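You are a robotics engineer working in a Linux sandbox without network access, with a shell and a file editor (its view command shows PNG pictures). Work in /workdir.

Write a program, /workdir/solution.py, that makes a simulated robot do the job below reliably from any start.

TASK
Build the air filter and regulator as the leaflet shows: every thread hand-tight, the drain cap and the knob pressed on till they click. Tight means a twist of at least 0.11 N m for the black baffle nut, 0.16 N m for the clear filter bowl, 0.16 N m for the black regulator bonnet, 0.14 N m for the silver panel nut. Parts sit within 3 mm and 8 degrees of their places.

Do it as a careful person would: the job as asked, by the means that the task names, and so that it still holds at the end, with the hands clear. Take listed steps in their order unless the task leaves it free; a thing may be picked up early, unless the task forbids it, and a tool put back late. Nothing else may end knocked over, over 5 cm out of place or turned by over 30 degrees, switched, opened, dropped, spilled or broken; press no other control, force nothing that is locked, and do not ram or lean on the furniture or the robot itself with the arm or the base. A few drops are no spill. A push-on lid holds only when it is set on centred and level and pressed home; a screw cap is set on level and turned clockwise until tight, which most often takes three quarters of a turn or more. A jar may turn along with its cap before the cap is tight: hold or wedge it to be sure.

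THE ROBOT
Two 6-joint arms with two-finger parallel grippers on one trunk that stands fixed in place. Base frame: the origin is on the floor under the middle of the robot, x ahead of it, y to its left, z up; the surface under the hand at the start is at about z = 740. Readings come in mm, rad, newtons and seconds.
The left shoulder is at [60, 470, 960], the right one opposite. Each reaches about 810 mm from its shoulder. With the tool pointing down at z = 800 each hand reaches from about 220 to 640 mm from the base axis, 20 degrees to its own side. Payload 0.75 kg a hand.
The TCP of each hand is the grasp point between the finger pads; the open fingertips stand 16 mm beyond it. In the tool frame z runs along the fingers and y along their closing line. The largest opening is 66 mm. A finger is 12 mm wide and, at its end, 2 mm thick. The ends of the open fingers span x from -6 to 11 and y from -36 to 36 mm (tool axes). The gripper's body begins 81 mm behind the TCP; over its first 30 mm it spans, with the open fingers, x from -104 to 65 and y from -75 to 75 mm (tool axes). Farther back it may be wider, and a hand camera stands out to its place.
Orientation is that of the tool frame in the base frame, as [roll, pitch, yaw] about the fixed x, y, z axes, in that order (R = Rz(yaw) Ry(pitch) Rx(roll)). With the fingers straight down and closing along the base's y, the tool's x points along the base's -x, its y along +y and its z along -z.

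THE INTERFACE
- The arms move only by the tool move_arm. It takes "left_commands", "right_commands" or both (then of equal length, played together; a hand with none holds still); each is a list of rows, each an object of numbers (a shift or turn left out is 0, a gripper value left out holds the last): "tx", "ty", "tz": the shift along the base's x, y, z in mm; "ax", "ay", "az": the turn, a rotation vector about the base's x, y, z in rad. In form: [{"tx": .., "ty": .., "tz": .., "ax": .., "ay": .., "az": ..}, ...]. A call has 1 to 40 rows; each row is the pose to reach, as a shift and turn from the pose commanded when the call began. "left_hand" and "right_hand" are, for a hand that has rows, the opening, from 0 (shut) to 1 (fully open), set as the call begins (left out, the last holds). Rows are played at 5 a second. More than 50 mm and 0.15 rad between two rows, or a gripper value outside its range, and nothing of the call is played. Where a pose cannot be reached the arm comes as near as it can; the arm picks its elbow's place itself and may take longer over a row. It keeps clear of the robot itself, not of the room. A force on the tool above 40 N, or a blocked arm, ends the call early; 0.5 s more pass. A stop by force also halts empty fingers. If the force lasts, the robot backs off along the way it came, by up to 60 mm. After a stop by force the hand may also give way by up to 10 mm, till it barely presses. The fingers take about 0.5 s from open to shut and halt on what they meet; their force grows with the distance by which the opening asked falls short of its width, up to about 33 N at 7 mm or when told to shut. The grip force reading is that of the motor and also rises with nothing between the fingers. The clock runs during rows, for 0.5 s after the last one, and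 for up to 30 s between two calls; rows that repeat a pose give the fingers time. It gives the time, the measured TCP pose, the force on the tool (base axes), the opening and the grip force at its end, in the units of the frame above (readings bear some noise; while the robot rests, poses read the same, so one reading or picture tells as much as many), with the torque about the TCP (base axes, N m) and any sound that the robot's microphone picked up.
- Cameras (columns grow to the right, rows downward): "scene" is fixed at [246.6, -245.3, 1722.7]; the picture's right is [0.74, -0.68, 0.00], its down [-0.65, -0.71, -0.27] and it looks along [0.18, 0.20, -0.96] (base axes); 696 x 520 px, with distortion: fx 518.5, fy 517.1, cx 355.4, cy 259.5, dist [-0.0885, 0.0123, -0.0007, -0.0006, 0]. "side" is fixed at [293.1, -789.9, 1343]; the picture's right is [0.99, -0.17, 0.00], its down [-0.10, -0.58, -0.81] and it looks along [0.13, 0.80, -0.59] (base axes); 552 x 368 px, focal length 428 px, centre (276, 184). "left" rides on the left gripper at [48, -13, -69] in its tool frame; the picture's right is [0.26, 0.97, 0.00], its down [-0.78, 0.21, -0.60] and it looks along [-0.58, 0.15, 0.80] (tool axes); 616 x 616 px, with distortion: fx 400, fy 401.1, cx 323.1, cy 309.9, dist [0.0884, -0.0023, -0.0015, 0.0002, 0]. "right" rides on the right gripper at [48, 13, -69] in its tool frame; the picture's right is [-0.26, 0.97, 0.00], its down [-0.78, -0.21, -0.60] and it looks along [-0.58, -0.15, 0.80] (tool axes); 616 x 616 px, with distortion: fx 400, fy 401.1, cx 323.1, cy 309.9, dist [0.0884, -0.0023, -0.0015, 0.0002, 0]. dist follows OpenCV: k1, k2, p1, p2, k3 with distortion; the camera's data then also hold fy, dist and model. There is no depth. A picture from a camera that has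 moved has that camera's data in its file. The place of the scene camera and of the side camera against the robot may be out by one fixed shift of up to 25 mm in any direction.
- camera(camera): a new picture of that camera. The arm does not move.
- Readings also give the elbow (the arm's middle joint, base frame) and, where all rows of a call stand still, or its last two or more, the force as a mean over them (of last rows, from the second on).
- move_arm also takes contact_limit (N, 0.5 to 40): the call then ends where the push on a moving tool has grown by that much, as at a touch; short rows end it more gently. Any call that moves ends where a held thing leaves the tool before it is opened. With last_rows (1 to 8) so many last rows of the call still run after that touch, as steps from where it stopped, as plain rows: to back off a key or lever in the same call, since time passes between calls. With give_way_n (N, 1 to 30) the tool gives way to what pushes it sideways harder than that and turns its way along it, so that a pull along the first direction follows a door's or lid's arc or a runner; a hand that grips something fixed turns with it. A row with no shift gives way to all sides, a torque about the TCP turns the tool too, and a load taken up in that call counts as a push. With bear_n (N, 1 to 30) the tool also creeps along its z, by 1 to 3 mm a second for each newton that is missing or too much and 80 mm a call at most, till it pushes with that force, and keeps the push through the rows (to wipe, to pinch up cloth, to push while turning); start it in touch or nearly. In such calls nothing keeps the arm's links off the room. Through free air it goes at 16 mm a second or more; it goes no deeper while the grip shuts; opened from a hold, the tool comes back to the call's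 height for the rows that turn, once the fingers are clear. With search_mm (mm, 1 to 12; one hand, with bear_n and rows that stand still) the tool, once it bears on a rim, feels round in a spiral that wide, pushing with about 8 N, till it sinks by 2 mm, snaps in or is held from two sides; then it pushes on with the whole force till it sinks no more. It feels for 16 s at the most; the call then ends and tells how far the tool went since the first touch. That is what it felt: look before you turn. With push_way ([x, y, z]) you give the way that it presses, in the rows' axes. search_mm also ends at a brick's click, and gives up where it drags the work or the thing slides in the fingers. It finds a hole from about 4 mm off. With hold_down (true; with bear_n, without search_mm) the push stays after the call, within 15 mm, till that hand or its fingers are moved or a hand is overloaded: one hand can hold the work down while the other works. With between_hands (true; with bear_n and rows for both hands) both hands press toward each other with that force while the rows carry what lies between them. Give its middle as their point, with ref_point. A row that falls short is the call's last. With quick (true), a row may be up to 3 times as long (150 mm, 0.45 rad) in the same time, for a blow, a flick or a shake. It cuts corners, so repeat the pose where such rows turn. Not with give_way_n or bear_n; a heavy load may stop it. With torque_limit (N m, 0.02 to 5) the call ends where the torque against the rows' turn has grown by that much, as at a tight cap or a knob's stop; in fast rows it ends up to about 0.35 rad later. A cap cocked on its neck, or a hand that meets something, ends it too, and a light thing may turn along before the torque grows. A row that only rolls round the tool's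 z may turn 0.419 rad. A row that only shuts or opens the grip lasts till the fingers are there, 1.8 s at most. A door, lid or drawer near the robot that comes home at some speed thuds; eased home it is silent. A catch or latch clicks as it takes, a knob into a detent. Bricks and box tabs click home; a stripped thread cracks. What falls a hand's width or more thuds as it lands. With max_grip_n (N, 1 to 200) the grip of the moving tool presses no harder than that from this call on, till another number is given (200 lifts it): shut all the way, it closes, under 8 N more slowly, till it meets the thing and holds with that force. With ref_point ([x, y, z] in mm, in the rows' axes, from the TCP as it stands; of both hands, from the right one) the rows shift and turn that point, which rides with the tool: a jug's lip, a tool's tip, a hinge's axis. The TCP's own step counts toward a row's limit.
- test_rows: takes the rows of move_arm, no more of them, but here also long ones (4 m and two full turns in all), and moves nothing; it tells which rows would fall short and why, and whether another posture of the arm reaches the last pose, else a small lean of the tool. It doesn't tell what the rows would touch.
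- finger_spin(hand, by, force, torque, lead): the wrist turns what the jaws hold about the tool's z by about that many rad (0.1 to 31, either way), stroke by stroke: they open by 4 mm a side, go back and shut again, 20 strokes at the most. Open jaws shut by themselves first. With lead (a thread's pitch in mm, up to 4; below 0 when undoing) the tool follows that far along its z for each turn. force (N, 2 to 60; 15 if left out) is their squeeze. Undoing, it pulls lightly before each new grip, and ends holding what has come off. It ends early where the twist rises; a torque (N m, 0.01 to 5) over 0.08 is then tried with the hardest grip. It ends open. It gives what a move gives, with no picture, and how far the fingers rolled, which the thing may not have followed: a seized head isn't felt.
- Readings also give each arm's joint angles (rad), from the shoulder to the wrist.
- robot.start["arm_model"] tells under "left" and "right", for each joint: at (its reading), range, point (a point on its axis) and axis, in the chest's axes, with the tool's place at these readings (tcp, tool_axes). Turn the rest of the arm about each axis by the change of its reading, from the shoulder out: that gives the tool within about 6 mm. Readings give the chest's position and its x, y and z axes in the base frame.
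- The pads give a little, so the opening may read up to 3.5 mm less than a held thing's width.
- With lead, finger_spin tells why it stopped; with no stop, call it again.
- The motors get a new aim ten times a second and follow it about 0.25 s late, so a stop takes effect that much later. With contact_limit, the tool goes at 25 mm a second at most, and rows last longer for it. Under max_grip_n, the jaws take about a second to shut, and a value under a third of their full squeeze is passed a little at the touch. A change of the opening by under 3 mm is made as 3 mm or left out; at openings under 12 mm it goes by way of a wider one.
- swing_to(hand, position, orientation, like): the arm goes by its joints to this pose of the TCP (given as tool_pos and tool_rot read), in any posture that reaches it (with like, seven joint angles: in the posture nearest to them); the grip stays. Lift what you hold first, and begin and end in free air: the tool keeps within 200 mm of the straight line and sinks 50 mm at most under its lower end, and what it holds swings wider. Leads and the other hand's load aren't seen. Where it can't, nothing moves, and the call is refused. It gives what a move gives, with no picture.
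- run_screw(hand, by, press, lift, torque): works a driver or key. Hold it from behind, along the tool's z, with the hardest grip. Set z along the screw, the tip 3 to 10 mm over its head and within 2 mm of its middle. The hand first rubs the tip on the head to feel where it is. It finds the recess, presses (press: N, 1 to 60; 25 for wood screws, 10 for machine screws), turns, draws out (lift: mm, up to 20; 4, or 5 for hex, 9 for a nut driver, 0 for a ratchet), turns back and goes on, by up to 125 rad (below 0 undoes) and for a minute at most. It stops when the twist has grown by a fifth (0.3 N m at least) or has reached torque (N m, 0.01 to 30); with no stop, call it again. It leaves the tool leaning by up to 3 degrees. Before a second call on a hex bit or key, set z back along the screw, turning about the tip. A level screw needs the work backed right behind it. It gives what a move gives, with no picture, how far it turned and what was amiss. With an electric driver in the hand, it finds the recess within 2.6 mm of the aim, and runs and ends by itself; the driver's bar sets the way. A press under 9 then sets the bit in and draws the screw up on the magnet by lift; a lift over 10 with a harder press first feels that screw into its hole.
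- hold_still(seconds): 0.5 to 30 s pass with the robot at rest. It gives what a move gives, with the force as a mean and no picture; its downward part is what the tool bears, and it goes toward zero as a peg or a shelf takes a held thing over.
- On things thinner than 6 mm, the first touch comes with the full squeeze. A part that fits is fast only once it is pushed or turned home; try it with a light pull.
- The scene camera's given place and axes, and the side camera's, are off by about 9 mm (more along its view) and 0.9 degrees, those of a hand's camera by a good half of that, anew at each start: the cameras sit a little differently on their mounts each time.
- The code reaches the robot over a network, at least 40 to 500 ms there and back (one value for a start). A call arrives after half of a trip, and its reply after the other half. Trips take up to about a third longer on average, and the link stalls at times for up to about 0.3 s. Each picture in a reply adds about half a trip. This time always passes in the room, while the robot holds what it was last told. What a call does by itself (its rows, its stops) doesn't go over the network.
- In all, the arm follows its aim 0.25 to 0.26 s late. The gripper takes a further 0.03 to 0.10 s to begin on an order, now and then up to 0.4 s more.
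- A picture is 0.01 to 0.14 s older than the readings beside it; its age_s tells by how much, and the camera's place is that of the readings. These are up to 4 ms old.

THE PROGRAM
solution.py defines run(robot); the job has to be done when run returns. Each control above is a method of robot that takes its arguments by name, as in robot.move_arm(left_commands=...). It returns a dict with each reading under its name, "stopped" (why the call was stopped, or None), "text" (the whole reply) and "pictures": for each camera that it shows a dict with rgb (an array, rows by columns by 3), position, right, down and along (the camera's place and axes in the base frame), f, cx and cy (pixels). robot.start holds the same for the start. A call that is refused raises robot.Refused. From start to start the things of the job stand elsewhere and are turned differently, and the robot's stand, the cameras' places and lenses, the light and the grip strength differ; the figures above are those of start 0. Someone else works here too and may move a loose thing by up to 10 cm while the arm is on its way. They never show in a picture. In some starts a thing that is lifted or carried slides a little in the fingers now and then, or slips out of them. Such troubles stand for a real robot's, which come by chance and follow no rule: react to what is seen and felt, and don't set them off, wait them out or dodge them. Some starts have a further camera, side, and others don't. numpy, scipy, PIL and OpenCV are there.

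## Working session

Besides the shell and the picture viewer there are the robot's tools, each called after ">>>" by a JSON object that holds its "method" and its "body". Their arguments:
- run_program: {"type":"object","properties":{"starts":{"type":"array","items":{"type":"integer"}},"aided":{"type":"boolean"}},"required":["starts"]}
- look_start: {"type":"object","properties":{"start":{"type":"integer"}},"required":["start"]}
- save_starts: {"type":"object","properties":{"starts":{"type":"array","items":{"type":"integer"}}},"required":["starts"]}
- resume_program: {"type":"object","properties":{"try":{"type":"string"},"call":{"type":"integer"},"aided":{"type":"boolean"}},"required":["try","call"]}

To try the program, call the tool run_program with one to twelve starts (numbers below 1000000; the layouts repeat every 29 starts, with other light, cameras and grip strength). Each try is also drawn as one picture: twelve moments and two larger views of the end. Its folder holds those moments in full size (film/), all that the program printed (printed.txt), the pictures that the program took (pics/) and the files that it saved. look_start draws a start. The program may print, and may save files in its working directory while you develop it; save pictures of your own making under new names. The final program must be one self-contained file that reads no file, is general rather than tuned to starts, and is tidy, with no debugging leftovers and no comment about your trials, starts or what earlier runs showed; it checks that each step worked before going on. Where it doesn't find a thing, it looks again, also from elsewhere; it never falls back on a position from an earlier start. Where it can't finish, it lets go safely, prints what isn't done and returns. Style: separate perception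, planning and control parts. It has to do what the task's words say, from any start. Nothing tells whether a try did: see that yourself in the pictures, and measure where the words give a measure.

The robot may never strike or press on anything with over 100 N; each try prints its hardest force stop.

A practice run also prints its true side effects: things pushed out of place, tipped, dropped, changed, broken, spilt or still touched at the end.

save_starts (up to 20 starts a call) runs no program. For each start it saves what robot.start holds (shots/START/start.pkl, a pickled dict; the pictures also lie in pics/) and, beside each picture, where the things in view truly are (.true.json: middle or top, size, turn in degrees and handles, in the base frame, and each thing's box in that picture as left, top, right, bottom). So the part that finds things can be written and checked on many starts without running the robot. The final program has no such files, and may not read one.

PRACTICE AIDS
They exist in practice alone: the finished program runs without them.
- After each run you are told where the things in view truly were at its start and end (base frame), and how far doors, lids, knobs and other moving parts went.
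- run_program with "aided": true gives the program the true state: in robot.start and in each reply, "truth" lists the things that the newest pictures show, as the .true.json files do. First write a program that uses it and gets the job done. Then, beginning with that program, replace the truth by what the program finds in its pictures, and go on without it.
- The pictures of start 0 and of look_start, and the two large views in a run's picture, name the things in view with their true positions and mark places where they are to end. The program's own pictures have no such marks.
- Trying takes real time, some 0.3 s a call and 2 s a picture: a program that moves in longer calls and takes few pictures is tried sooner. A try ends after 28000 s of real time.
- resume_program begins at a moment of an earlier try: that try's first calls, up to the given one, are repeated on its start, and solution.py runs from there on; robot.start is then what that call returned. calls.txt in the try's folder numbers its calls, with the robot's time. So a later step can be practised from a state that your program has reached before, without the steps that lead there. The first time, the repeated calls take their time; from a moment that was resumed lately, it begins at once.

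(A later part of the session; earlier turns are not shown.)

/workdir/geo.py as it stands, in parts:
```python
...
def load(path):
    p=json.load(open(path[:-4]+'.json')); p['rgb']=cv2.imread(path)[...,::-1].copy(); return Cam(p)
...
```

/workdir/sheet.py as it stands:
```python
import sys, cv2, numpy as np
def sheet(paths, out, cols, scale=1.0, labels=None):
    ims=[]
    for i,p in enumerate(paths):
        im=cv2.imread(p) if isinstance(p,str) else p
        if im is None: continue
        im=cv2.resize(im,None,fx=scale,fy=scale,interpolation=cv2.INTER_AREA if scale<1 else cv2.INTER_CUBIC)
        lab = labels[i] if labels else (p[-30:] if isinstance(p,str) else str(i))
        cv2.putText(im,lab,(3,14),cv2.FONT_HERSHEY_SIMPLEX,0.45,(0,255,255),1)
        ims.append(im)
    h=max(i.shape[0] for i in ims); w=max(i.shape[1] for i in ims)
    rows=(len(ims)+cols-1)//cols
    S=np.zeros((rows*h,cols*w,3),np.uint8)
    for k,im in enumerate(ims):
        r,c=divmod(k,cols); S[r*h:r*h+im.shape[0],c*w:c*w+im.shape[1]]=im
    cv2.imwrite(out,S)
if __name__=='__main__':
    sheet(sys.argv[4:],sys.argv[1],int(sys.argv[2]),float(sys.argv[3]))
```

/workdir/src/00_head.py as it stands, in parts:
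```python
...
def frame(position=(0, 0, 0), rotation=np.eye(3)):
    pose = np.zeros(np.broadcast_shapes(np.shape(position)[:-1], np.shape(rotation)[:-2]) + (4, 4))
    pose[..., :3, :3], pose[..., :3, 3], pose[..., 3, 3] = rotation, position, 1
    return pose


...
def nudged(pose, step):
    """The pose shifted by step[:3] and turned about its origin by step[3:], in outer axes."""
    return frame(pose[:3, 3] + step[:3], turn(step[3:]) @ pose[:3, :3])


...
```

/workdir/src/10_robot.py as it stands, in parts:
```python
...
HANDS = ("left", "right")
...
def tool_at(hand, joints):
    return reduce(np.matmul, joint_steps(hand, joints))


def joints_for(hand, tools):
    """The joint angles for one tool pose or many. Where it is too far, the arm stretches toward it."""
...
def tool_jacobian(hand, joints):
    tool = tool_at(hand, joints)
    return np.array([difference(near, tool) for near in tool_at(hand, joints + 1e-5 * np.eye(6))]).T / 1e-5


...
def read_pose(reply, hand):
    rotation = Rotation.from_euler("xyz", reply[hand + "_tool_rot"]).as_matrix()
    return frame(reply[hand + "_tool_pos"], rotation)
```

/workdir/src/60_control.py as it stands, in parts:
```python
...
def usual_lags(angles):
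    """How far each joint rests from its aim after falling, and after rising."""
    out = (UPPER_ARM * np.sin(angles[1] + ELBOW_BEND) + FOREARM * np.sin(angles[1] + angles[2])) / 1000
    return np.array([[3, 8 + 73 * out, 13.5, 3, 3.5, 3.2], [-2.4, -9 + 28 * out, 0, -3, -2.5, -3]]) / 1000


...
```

```bash
cd /workdir; cat > dev/lag2.py <<'E'
from lib import *
def collect(path,res=None):
    L=pickle.load(open(path+'/log.pkl','rb')); out=[]; cmd={}; prev={}
    if res:
        n,st,first=pickle.load(open(glob.glob('runs/%s*/checks.pkl'%res[0])[0],'rb'))[res[1]]
        cmd={h:tool_at(h,st['arms'][h][0]['aim']) for h in HANDS}
    for d in L:
        r,k=d['r'],d['k']
        if d['f']=='swing_to': cmd[k['hand']]=frame(k['position'],Rotation.from_euler('xyz',k['orientation']).as_matrix())
        if d['f']=='move_arm':
            for h in HANDS:
                if h+'_commands' not in k or h not in cmd: continue
                if r['stopped'] or 'out of reach' in r['text']: del cmd[h]; continue
                R=np.array([list(x.values()) for x in k[h+'_commands']]); A=joints_for(h,np.array([cmd[h]]+[nudged(cmd[h],x) for x in R])); cmd[h]=nudged(cmd[h],R[-1])
                q=joints_for(h,read_pose(r,h))
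                if len(R)>3 and np.abs(R[-1]-R[-3]).max()<1e-9 and r[h+'_grasp_force']<2 and h+'_hand' not in k:
                    D=np.diff(A,axis=0)[-3]; out.append((h,q,q-A[-1],D,q-prev.get(h,q)))
        if 'left_tool_pos' in r: prev={h:joints_for(h,read_pose(r,h)) for h in HANDS}
    return out
def feats(h,q):
    J=tool_jacobian(h,q); T=tool_at(h,q)
    lever=lambda p:(J[:3]+np.cross(J[3:].T,T[:3,:3]@p).T)[2]/1000
    return -lever(np.array([0,0,-120.])),-(lever(np.array([100.,0,-120]))-lever(np.array([0,0,-120.]))),(305.85*np.sin(q[1]+.196)+300*np.sin(q[1]+q[2]))/1000
def fit(D,name):
    F=[feats(h,q) for h,q,*_ in D]; lag=1000*np.array([d[2] for d in D]); S=np.array([d[3] for d in D]); M=np.array([d[4] for d in D]); row=[]
    for j in range(6):
        ok=(np.abs(S[:,j])>.002)&(np.sign(S[:,j])==np.sign(M[:,j]))&(np.abs(M[:,j])>.005); s=-np.sign(S[ok,j]); g=np.array([f[0][j] for f in F])[ok]; x=np.array([f[1][j] for f in F])[ok]
        A={0:np.c_[s],1:np.c_[s,g,s*np.abs(g),s*0+1],2:np.c_[s,g,s*np.abs(g),s*0+1],3:np.c_[s,g,x],4:np.c_[s,g,x],5:np.c_[s,x]}[j]
        c=np.linalg.lstsq(A,lag[ok,j],rcond=None)[0]
        old=np.array([usual_lags(d[1])[int(d[3][j]>0),j] for d in D])[ok]*1000
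        row.append('%s %.1f/%.1f'%(np.round(c,1).tolist(),np.std(lag[ok,j]-A@c),np.sqrt(np.mean((lag[ok,j]-old)**2))))
    print(name,len(D),' | '.join(row))
E
cat > /tmp/x.py <<'E'
exec(open('dev/lag2.py').read())
fit(collect('runs/036_start0',('034','on'))+collect('runs/034_start0',('031','near 7 15'))+collect('runs/031_start0',('030','on'))+collect('runs/026_start0'),'0')
for s in (2,5,9,10,15,16): fit(collect('runs/026_start%d'%s)+(collect('runs/012_start%d'%s) if s in(2,9,15,16) else []),s)
E
python3 - < /tmp/x.py
```

```text
0 176 [4.1] 2.5/2.7 | [3.7, 63.6, 34.3, -5.9] 3.7/4.1 | [4.6, 57.4, 7.4, -12.8] 6.8/7.2 | [2.7, 178.2, 6.5] 5.9/6.8 | [3.3, 31.0, -27.4] 4.9/5.2 | [4.9, -812.8] 5.8/6.2
2 26 [2.1] 2.5/2.7 | [7.2, 34.4, 24.5, 6.8] 3.8/4.0 | [29.5, -109.9, -65.4, 39.1] 6.8/7.4 | [1.8, 157.6, -6.1] 2.2/3.7 | [5.1, 57.9, -8.5] 4.2/5.0 | [3.9, 121.8] 3.5/3.7
5 13 [2.7] 2.0/2.1 | [18.2, 84.1, 4.7, -17.3] 3.4/3.8 | [-13.1, 34.5, 62.8, -5.5] 8.2/8.4 | [4.2, 79.0, -34.5] 1.6/3.7 | [1.9, 88.2, -5.4] 4.6/5.0 | [4.7, -490.6] 3.1/4.1
9 26 [3.0] 2.6/2.6 | [6.4, 55.7, 24.6, -3.7] 3.9/4.3 | [48.7, -106.9, -135.7, 40.4] 7.6/7.9 | [2.9, 60.7, -5.2] 1.9/2.4 | [4.5, 73.3, -2.9] 5.8/6.3 | [3.3, 11.4] 3.4/3.5
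10 13 [2.8] 3.5/3.9 | [7.8, 70.5, 23.0, -9.3] 4.4/5.2 | [13.1, -49.6, -15.4, 20.8] 9.1/9.2 | [2.1, 126.6, 5.5] 2.8/3.3 | [5.2, 153.3, -0.7] 6.0/7.3 | [5.1, 213.2] 4.1/4.8
15 26 [2.3] 2.1/2.3 | [-3.3, 42.0, 47.8, 4.8] 3.6/3.9 | [-58.5, 140.9, 211.3, -38.0] 4.7/5.9 | [2.1, 134.1, 1.6] 1.5/2.9 | [3.9, -39.8, 8.6] 3.8/4.1 | [4.1, -25.6] 3.8/4.0
16 26 [2.7] 1.9/1.9 | [9.7, 75.6, 15.4, -15.5] 5.5/6.7 | [-12.9, 214.7, 39.7, -60.9] 11.2/12.9 | [2.4, 131.2, 0.9] 2.7/3.5 | [6.2, 112.5, -19.1] 7.4/8.5 | [4.3, -69.2] 2.5/2.9
```

```bash
cd /workdir; wc -l src/*.py dev/rec.py
```

```text
   97 src/00_head.py
   67 src/10_robot.py
  212 src/20_shapes.py
  196 src/25_picture.py
  154 src/30_belief.py
  132 src/35_catalog.py
  126 src/40_scene.py
  275 src/45_finding.py
  243 src/50_planning.py
  118 src/60_control.py
   80 src/65_search.py
  166 src/70_job.py
   93 dev/rec.py
 1959 total
```

```bash
cd /workdir; cat src/00_head.py src/10_robot.py src/20_shapes.py
```

```text
"""Assemble the air filter and regulator shown on the leaflet."""
from dataclasses import dataclass
from functools import cached_property, lru_cache, partial, reduce
from itertools import combinations, product, takewhile

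import cv2
import numpy as np
from scipy.spatial import ConvexHull
from scipy.spatial.transform import Rotation

# =====================================================================================
# Geometry (mm, rad; poses are 4 x 4 matrices)
# =====================================================================================

UP = np.array([0.0, 0.0, 1.0])


def unit(v):
    v = np.asarray(v, float)
    return v / np.maximum(np.linalg.norm(v, axis=-1, keepdims=True), 1e-12)


def turn(rotvec):
    return cv2.Rodrigues(np.asarray(rotvec, float))[0]


def turn_of(rotation):
    return Rotation.from_matrix(rotation).as_rotvec()


def about_axis(axis, angles):
    """The rotation about a coordinate axis, for one angle or many."""
    a, b = (axis + 1) % 3, (axis + 2) % 3
    rotation = np.zeros(np.shape(angles) + (3, 3))
    rotation[..., axis, axis] = 1
    rotation[..., a, a] = rotation[..., b, b] = np.cos(angles)
    rotation[..., b, a] = np.sin(angles)
    rotation[..., a, b] = -rotation[..., b, a]
    return rotation


about_y, about_z = partial(about_axis, 1), partial(about_axis, 2)


def turn_between(a, b):
    """The smallest rotation that takes the direction a to the direction b."""
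    axis = np.cross(a, b)
    if np.linalg.norm(axis) < 1e-9:
        return np.eye(3) if np.dot(a, b) > 0 else turn(np.pi * unit(np.cross(a, [0.6, 0.8, 0.1])))
    return turn(unit(axis) * angle_between(a, b))


def angle_between(a, b):
    return float(np.arctan2(np.linalg.norm(np.cross(a, b)), np.dot(a, b)))


def wrap(angle):
    return (angle + np.pi) % (2 * np.pi) - np.pi


def frame(position=(0, 0, 0), rotation=np.eye(3)):
    pose = np.zeros(np.broadcast_shapes(np.shape(position)[:-1], np.shape(rotation)[:-2]) + (4, 4))
    pose[..., :3, :3], pose[..., :3, 3], pose[..., 3, 3] = rotation, position, 1
    return pose


def inverse(pose):
    back = np.swapaxes(pose[..., :3, :3], -1, -2)
    return frame(-(back @ pose[..., :3, 3:])[..., 0], back)


def apply(pose, points):
    return np.asarray(points, float) @ pose[:3, :3].T + pose[:3, 3]


def pointing(position, way):
    """The frame whose z points this way and whose y is level."""
    return frame(position, about_z(np.arctan2(way[1], way[0])) @ about_y(angle_between(way, UP)))


def nudged(pose, step):
    """The pose shifted by step[:3] and turned about its origin by step[3:], in outer axes."""
    return frame(pose[:3, 3] + step[:3], turn(step[3:]) @ pose[:3, :3])


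def shifted(pose, shift):
    return frame(pose[..., :3, 3] + shift, pose[..., :3, :3])


def difference(pose, origin):
    """The step for which nudged(origin, step) is pose."""
    return np.r_[pose[:3, 3] - origin[:3, 3], turn_of(pose[:3, :3] @ origin[:3, :3].T)]


def swung(pose, pivot, rotation):
    """The pose turned about a point."""
    return frame(pivot + rotation @ (pose[:3, 3] - pivot), rotation @ pose[:3, :3])


# =====================================================================================
# The robot's arms
# =====================================================================================

HANDS = ("left", "right")
UPPER_ARM, FOREARM, WRIST_TO_TCP, ELBOW_BEND = 305.85, 300.0, 199.75, 0.196
SHOULDER = {"left": np.array([60.0, 470.0, 960.0]), "right": np.array([60.0, -470.0, 960.0])}
SENSE = {"left": -1.0, "right": 1.0}
JOINT_RANGE = np.array([[-2.9, -1.6, 0.5, -2.9, 0.2, -3.0], [2.9, 1.205, 2.85, 2.9, 2.1, 3.0]])
STIFFNESS = np.array([43, 265, 227, 78, 37, 10.4])  # N m per rad
LEAST_BEND = 0.3
FULL_OPENING = 66.0


def joint_steps(hand, joints):
    """The frame of each joint in that of the joint before it, and last the tool's."""
    waist, shoulder, elbow, forearm, wrist, roll = np.moveaxis(joints, -1, 0)
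    sense = SENSE[hand]
    return [frame(SHOULDER[hand], about_z(sense * waist)),
            frame(rotation=about_y(shoulder + ELBOW_BEND)),
            frame((0, 0, UPPER_ARM), about_y(elbow - ELBOW_BEND)),
            frame((0, 0, FOREARM), about_z(sense * forearm)),
            frame(rotation=about_y(wrist)),
            frame(rotation=about_z(sense * roll)),
            frame((0, 0, WRIST_TO_TCP))]


def tool_at(hand, joints):
    return reduce(np.matmul, joint_steps(hand, joints))


def joints_for(hand, tools):
    """The joint angles for one tool pose or many. Where it is too far, the arm stretches toward it."""
    x, y, z = np.moveaxis(tools[..., :3, 3] - tools[..., :3, 2] * WRIST_TO_TCP - SHOULDER[hand], -1, 0)
    bend = np.arccos(np.clip((x * x + y * y + z * z - UPPER_ARM ** 2 - FOREARM ** 2)
                             / (2 * UPPER_ARM * FOREARM), -1, np.cos(LEAST_BEND)))
    heading = np.arctan2(y, x)
    lean = (np.arctan2(np.hypot(x, y), z)
            - np.arctan2(FOREARM * np.sin(bend), UPPER_ARM + FOREARM * np.cos(bend)))
    rest = about_y(-lean - bend) @ about_z(-heading) @ tools[..., :3, :3]
    sense = SENSE[hand]
    return np.stack([sense * heading, lean - ELBOW_BEND, bend + ELBOW_BEND,
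                     sense * np.arctan2(rest[..., 1, 2], rest[..., 0, 2]),
                     np.arccos(np.clip(rest[..., 2, 2], -1, 1)),
                     sense * np.arctan2(rest[..., 2, 1], -rest[..., 2, 0])], -1)


def joint_room(joints):
    """How far the joints are from the nearest end of their ranges."""
    return np.minimum(joints - JOINT_RANGE[0], JOINT_RANGE[1] - joints).min(-1)


def tool_jacobian(hand, joints):
    tool = tool_at(hand, joints)
    return np.array([difference(near, tool) for near in tool_at(hand, joints + 1e-5 * np.eye(6))]).T / 1e-5


def tool_axes(heading, tilt):
    """The tool pointing down, then tilted toward the heading, with its closing line level."""
    return about_z(heading) @ about_y(np.pi - tilt)


def read_pose(reply, hand):
    rotation = Rotation.from_euler("xyz", reply[hand + "_tool_rot"]).as_matrix()
    return frame(reply[hand + "_tool_pos"], rotation)


# =====================================================================================
# Perception: shapes. Each gives the edges that an eye could see, and says what it hides.
# An outline is an array [n, 3, 3] of point, direction along the edge and way out.
# Lumps are clouds of points whose convex hulls make up the shape.
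# A column is a row of x, y, heading, half length, half width, corner radius and top.
# =====================================================================================

def moved_outline(pose, outline):
    outline = outline @ pose[:3, :3].T
    outline[:, 0] += pose[:3, 3]
    return outline


def line_outline(start, end, outward, gap):
    start, end = np.asarray(start, float), np.asarray(end, float)
    count = int(np.clip(np.linalg.norm(end - start) / gap, 2, 24))
    outline = np.empty((count, 3, 3))
    outline[:, 0] = start + np.outer((np.arange(count) + 0.5) / count, end - start)
    outline[:, 1] = (end - start) / np.linalg.norm(end - start)
    outline[:, 2] = outward
    return outline


def beside(columns, points):
    """How far each point lies outside each column, seen from above."""
    x, y, heading, length, width, rounding, _ = columns.T
    dx, dy = points[..., :1] - x, points[..., 1:2] - y
    along = np.abs(dx * np.cos(heading) + dy * np.sin(heading)) - length + rounding
    across = np.abs(dy * np.cos(heading) - dx * np.sin(heading)) - width + rounding
    return (np.hypot(np.maximum(along, 0), np.maximum(across, 0))
            + np.minimum(np.maximum(along, across), 0) - rounding)


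class Turned:
    """A solid of revolution. The profile runs up its outside, in rows of radius, height
    and whether an edge shows there."""

    def __init__(self, profile, pose=None):
        profile = np.array(profile, float)
        self.profile, self.shows = profile[:, :2], profile[:, 2] > 0
        self.pose = np.eye(4) if pose is None else pose
        self.back = np.linalg.inv(self.pose)
        self.slopes = np.diff(self.profile, axis=0)
        self.normals = unit(self.slopes[:, ::-1] * [1, -1])

    def outline(self, eye, gap):
        eye = apply(self.back, eye)
        pieces = []
        for i in np.flatnonzero(self.shows):
            radius, height = self.profile[i]
            out = unit(self.normals[max(i - 1, 0):i + 1].sum(0))
            angles = np.linspace(0, 2 * np.pi, int(np.clip(6.3 * radius / gap, 10, 48)), False)
            ring = np.c_[np.cos(angles), np.sin(angles), 0 * angles]
            pieces.append(np.stack([ring * radius + UP * height, ring[:, [1, 0, 2]] * [-1, 1, 0],
                                    ring * out[0] + UP * out[1]], 1))
        for (radius, height), (wider, higher), out in zip(self.profile, self.slopes, self.normals):
            if higher < 1.5:
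                continue
            cosine = (radius + (eye[2] - height) * wider / higher) / np.hypot(eye[0], eye[1])
            for side in (1, -1) if abs(cosine) < 1 else ():
                way = about_z(np.arctan2(eye[1], eye[0]) + side * np.arccos(cosine))[:, 0]
                start = way * radius + UP * height
                pieces.append(line_outline(start, start + way * wider + UP * higher,
                                           way * out[0] + UP * out[1], gap))
        return moved_outline(self.pose, np.vstack(pieces))

    def crossings(self, points, eye):
        """How far toward the eye (0 to 1) each point's ray meets each band of the profile."""
        points = apply(self.back, points)
        rays = apply(self.back, eye) - points
        (x, y, z), (dx, dy, dz) = points.T[:, :, None], rays.T[:, :, None]
        radius, height = self.profile[:-1].T
        wider, higher = self.slopes.T
        with np.errstate(all="ignore"):
            flat = (height - z) / dz
            across = (np.hypot(x + flat * dx, y + flat * dy) - radius) / wider
            found = [np.where((higher == 0) & (across >= 0) & (across <= 1), flat, -1)]
            slope = wider / higher
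            here = radius + slope * (z - height)
            a = dx * dx + dy * dy - (slope * dz) ** 2
            b = x * dx + y * dy - here * slope * dz
            root = np.sqrt(b * b - a * (x * x + y * y - here * here))
            for share in ((-b - root) / a, (-b + root) / a):
                up = (z + share * dz - height) / higher
                found.append(np.where((up >= 0) & (up <= 1), share, -1))
        return np.max(found, axis=0)

    def hides(self, points, eye):
        return (self.crossings(points, eye) > 0).any(1)

    @cached_property
    def rings(self):
        """Points round each row of the profile."""
        circle = about_z(np.linspace(0, 2 * np.pi, 20, False))[:, :, 0]
        return apply(self.pose, np.array([circle * radius + UP * height for radius, height in self.profile]))

    @cached_property
    def lumps(self):
        return [self.rings[i:i + 2].reshape(-1, 3) for i in np.flatnonzero(self.slopes[:, 1] > 0)]

    def columns(self, pose):
        pose, columns = pose @ self.pose, []
        axis = pose[:3, 2]
        lying, standing = np.hypot(axis[0], axis[1]), abs(axis[2])
        for (radius, height), (wider, higher) in zip(self.profile, self.slopes):
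            if higher > 1:
                radius = max(radius, radius + wider)
                x, y, z = apply(pose, UP * (height + higher / 2))
                columns.append((x, y, np.arctan2(axis[1], axis[0]), higher / 2 * lying + radius * standing,
                                radius, radius * standing, z + higher / 2 * standing + radius * lying))
        return columns


class Block:
    """A box with rounded edges, which show only where they are its outline."""

    def __init__(self, low, high, rounding):
        self.low, self.high = np.array(low, float), np.array(high, float)
        self.rounding = rounding
        self.lumps = [np.array(list(product(*np.linspace(low, high, 5).T)))]

    def outline(self, eye, gap):
        low, high = self.low + self.rounding, self.high - self.rounding
        pieces = [np.empty((0, 3, 3))]
        for axis, first, second in product(range(3), (-1, 1), (-1, 1)):
            along = np.eye(3)[axis]
            faces = np.eye(3)[[(axis + 1) % 3, (axis + 2) % 3]] * [[first], [second]]
            corner = faces.sum(0)
            start = np.where(corner > 0, high, low)
            view = (eye - start) * (1 - along)
            if np.prod(faces @ view - self.rounding) < 0:
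                out = np.cross(along, view)
                out = unit(out * np.sign(out @ corner) + unit(view) * self.rounding)
                start = start + out * self.rounding
                pieces.append(line_outline(start, start + along * (high - low), out, gap))
        return np.vstack(pieces)

    def hides(self, points, eye):
        with np.errstate(all="ignore"):
            a = (self.low + 0.4 * self.rounding - points) / (eye - points)
            b = (self.high - 0.4 * self.rounding - points) / (eye - points)
        return np.maximum(np.minimum(a, b).max(1), 0) < np.minimum(np.maximum(a, b).min(1), 1)

    def columns(self, pose):
        half = (self.high - self.low) / 2
        x, y, top = apply(pose, self.low + half * [1, 1, 2])
        return [(x, y, np.arctan2(pose[1, 0], pose[0, 0]), half[0], half[1], self.rounding, top)]


class Hull:
    """A convex solid, of which only the listed edges (start, end, way out) are looked for."""

    def __init__(self, corners, edges=()):
        self.corners, self.edges = np.asarray(corners, float), edges
        self.faces = np.unique(ConvexHull(self.corners).equations.round(6), axis=0)

    def outline(self, eye, gap):
        return np.vstack([np.empty((0, 3, 3))] + [line_outline(*edge, gap) for edge in self.edges])

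    def hides(self, points, eye, margin=0.6):
        outside = points @ self.faces[:, :3].T + self.faces[:, 3] - margin
        leaving = (eye - points) @ self.faces[:, :3].T
        with np.errstate(all="ignore"):
            share = -outside / leaving
        return (np.where(leaving < 0, share, 0).max(1, initial=0)
                < np.where(leaving > 0, share, 1).min(1, initial=1))

    def columns(self, pose):
        return Block(self.corners.min(0), self.corners.max(0), 0).columns(pose)

    @cached_property
    def lumps(self):
        return [self.skin(12)]

    def skin(self, gap):
        """The corners, and points about a gap apart between them."""
        between = np.vstack([np.linspace(a, b, int(np.linalg.norm(b - a) / gap) + 2)
                             for a, b in combinations(self.corners, 2)])
        between = between[(between @ self.faces[:, :3].T + self.faces[:, 3]).max(1) > -0.5]
        _, firsts = np.unique(np.floor(between / gap), axis=0, return_index=True)
        return np.vstack([self.corners, between[firsts]])


def prism(section, low, high):
    """A hull with this section in x and z, from low to high in y."""
    return Hull([(x, y, z) for x, z in section for y in (low, high)])


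FINGER_BLADE = [(7.2, 0, 17), (7.2, 1.7, 17), (-2.55, 0, 16.8), (-2.55, 1.7, 16.8), (18, 25, -38),
                (18, 5, -38), (-30, 8, -58), (-30, 28, -58), (10, 8, -66)]
FINGER_KNUCKLE = [(15, 4, -28), (15, 23, -28), (24, 4, -36), (24, 25, -36), (27, 4, -47),
                  (27, 26, -47), (23, 5, -75), (23, 26, -75), (-22, 5, -75), (-22, 26, -75)]
FINGER_EDGES = [((7.2, 0, 17), (-2.55, -0.1, 16.8)), ((-2.55, -0.1, 16.8), (-18.5, 4.33, -26.6)),
                ((7.2, 1.7, 17), (11.85, 12.25, -6.6))]
GRIPPER_SHAPES = {hand: [
    prism([(-22, -75), (24, -75), (24, -103), (-22, -103)], -75, 75),
    prism([(54, -69), (64, -81), (47, -94), (41, -77)], 3 * SENSE[hand], 24 * SENSE[hand]),
    prism([(-60, -105), (-100, -100), (-112, -128), (-75, -141)], -23, 23),
    prism([(-35, -103), (26, -103), (26, -215), (-35, -215)], -30, 30)] for hand in HANDS}


@lru_cache(maxsize=64)
def finger_shapes(opening):
    """Both fingers in the tool frame."""
    shapes = []
    for side in (1, -1):
        blade, knuckle, edges = ((np.array(corners) + [0, opening / 2, 0]) * [1, side, 1]
                                 for corners in (FINGER_BLADE, FINGER_KNUCKLE, FINGER_EDGES))
        shapes += [Hull(blade, [(start, end, np.zeros(3)) for start, end in edges]), Hull(knuckle)]
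    return shapes
```

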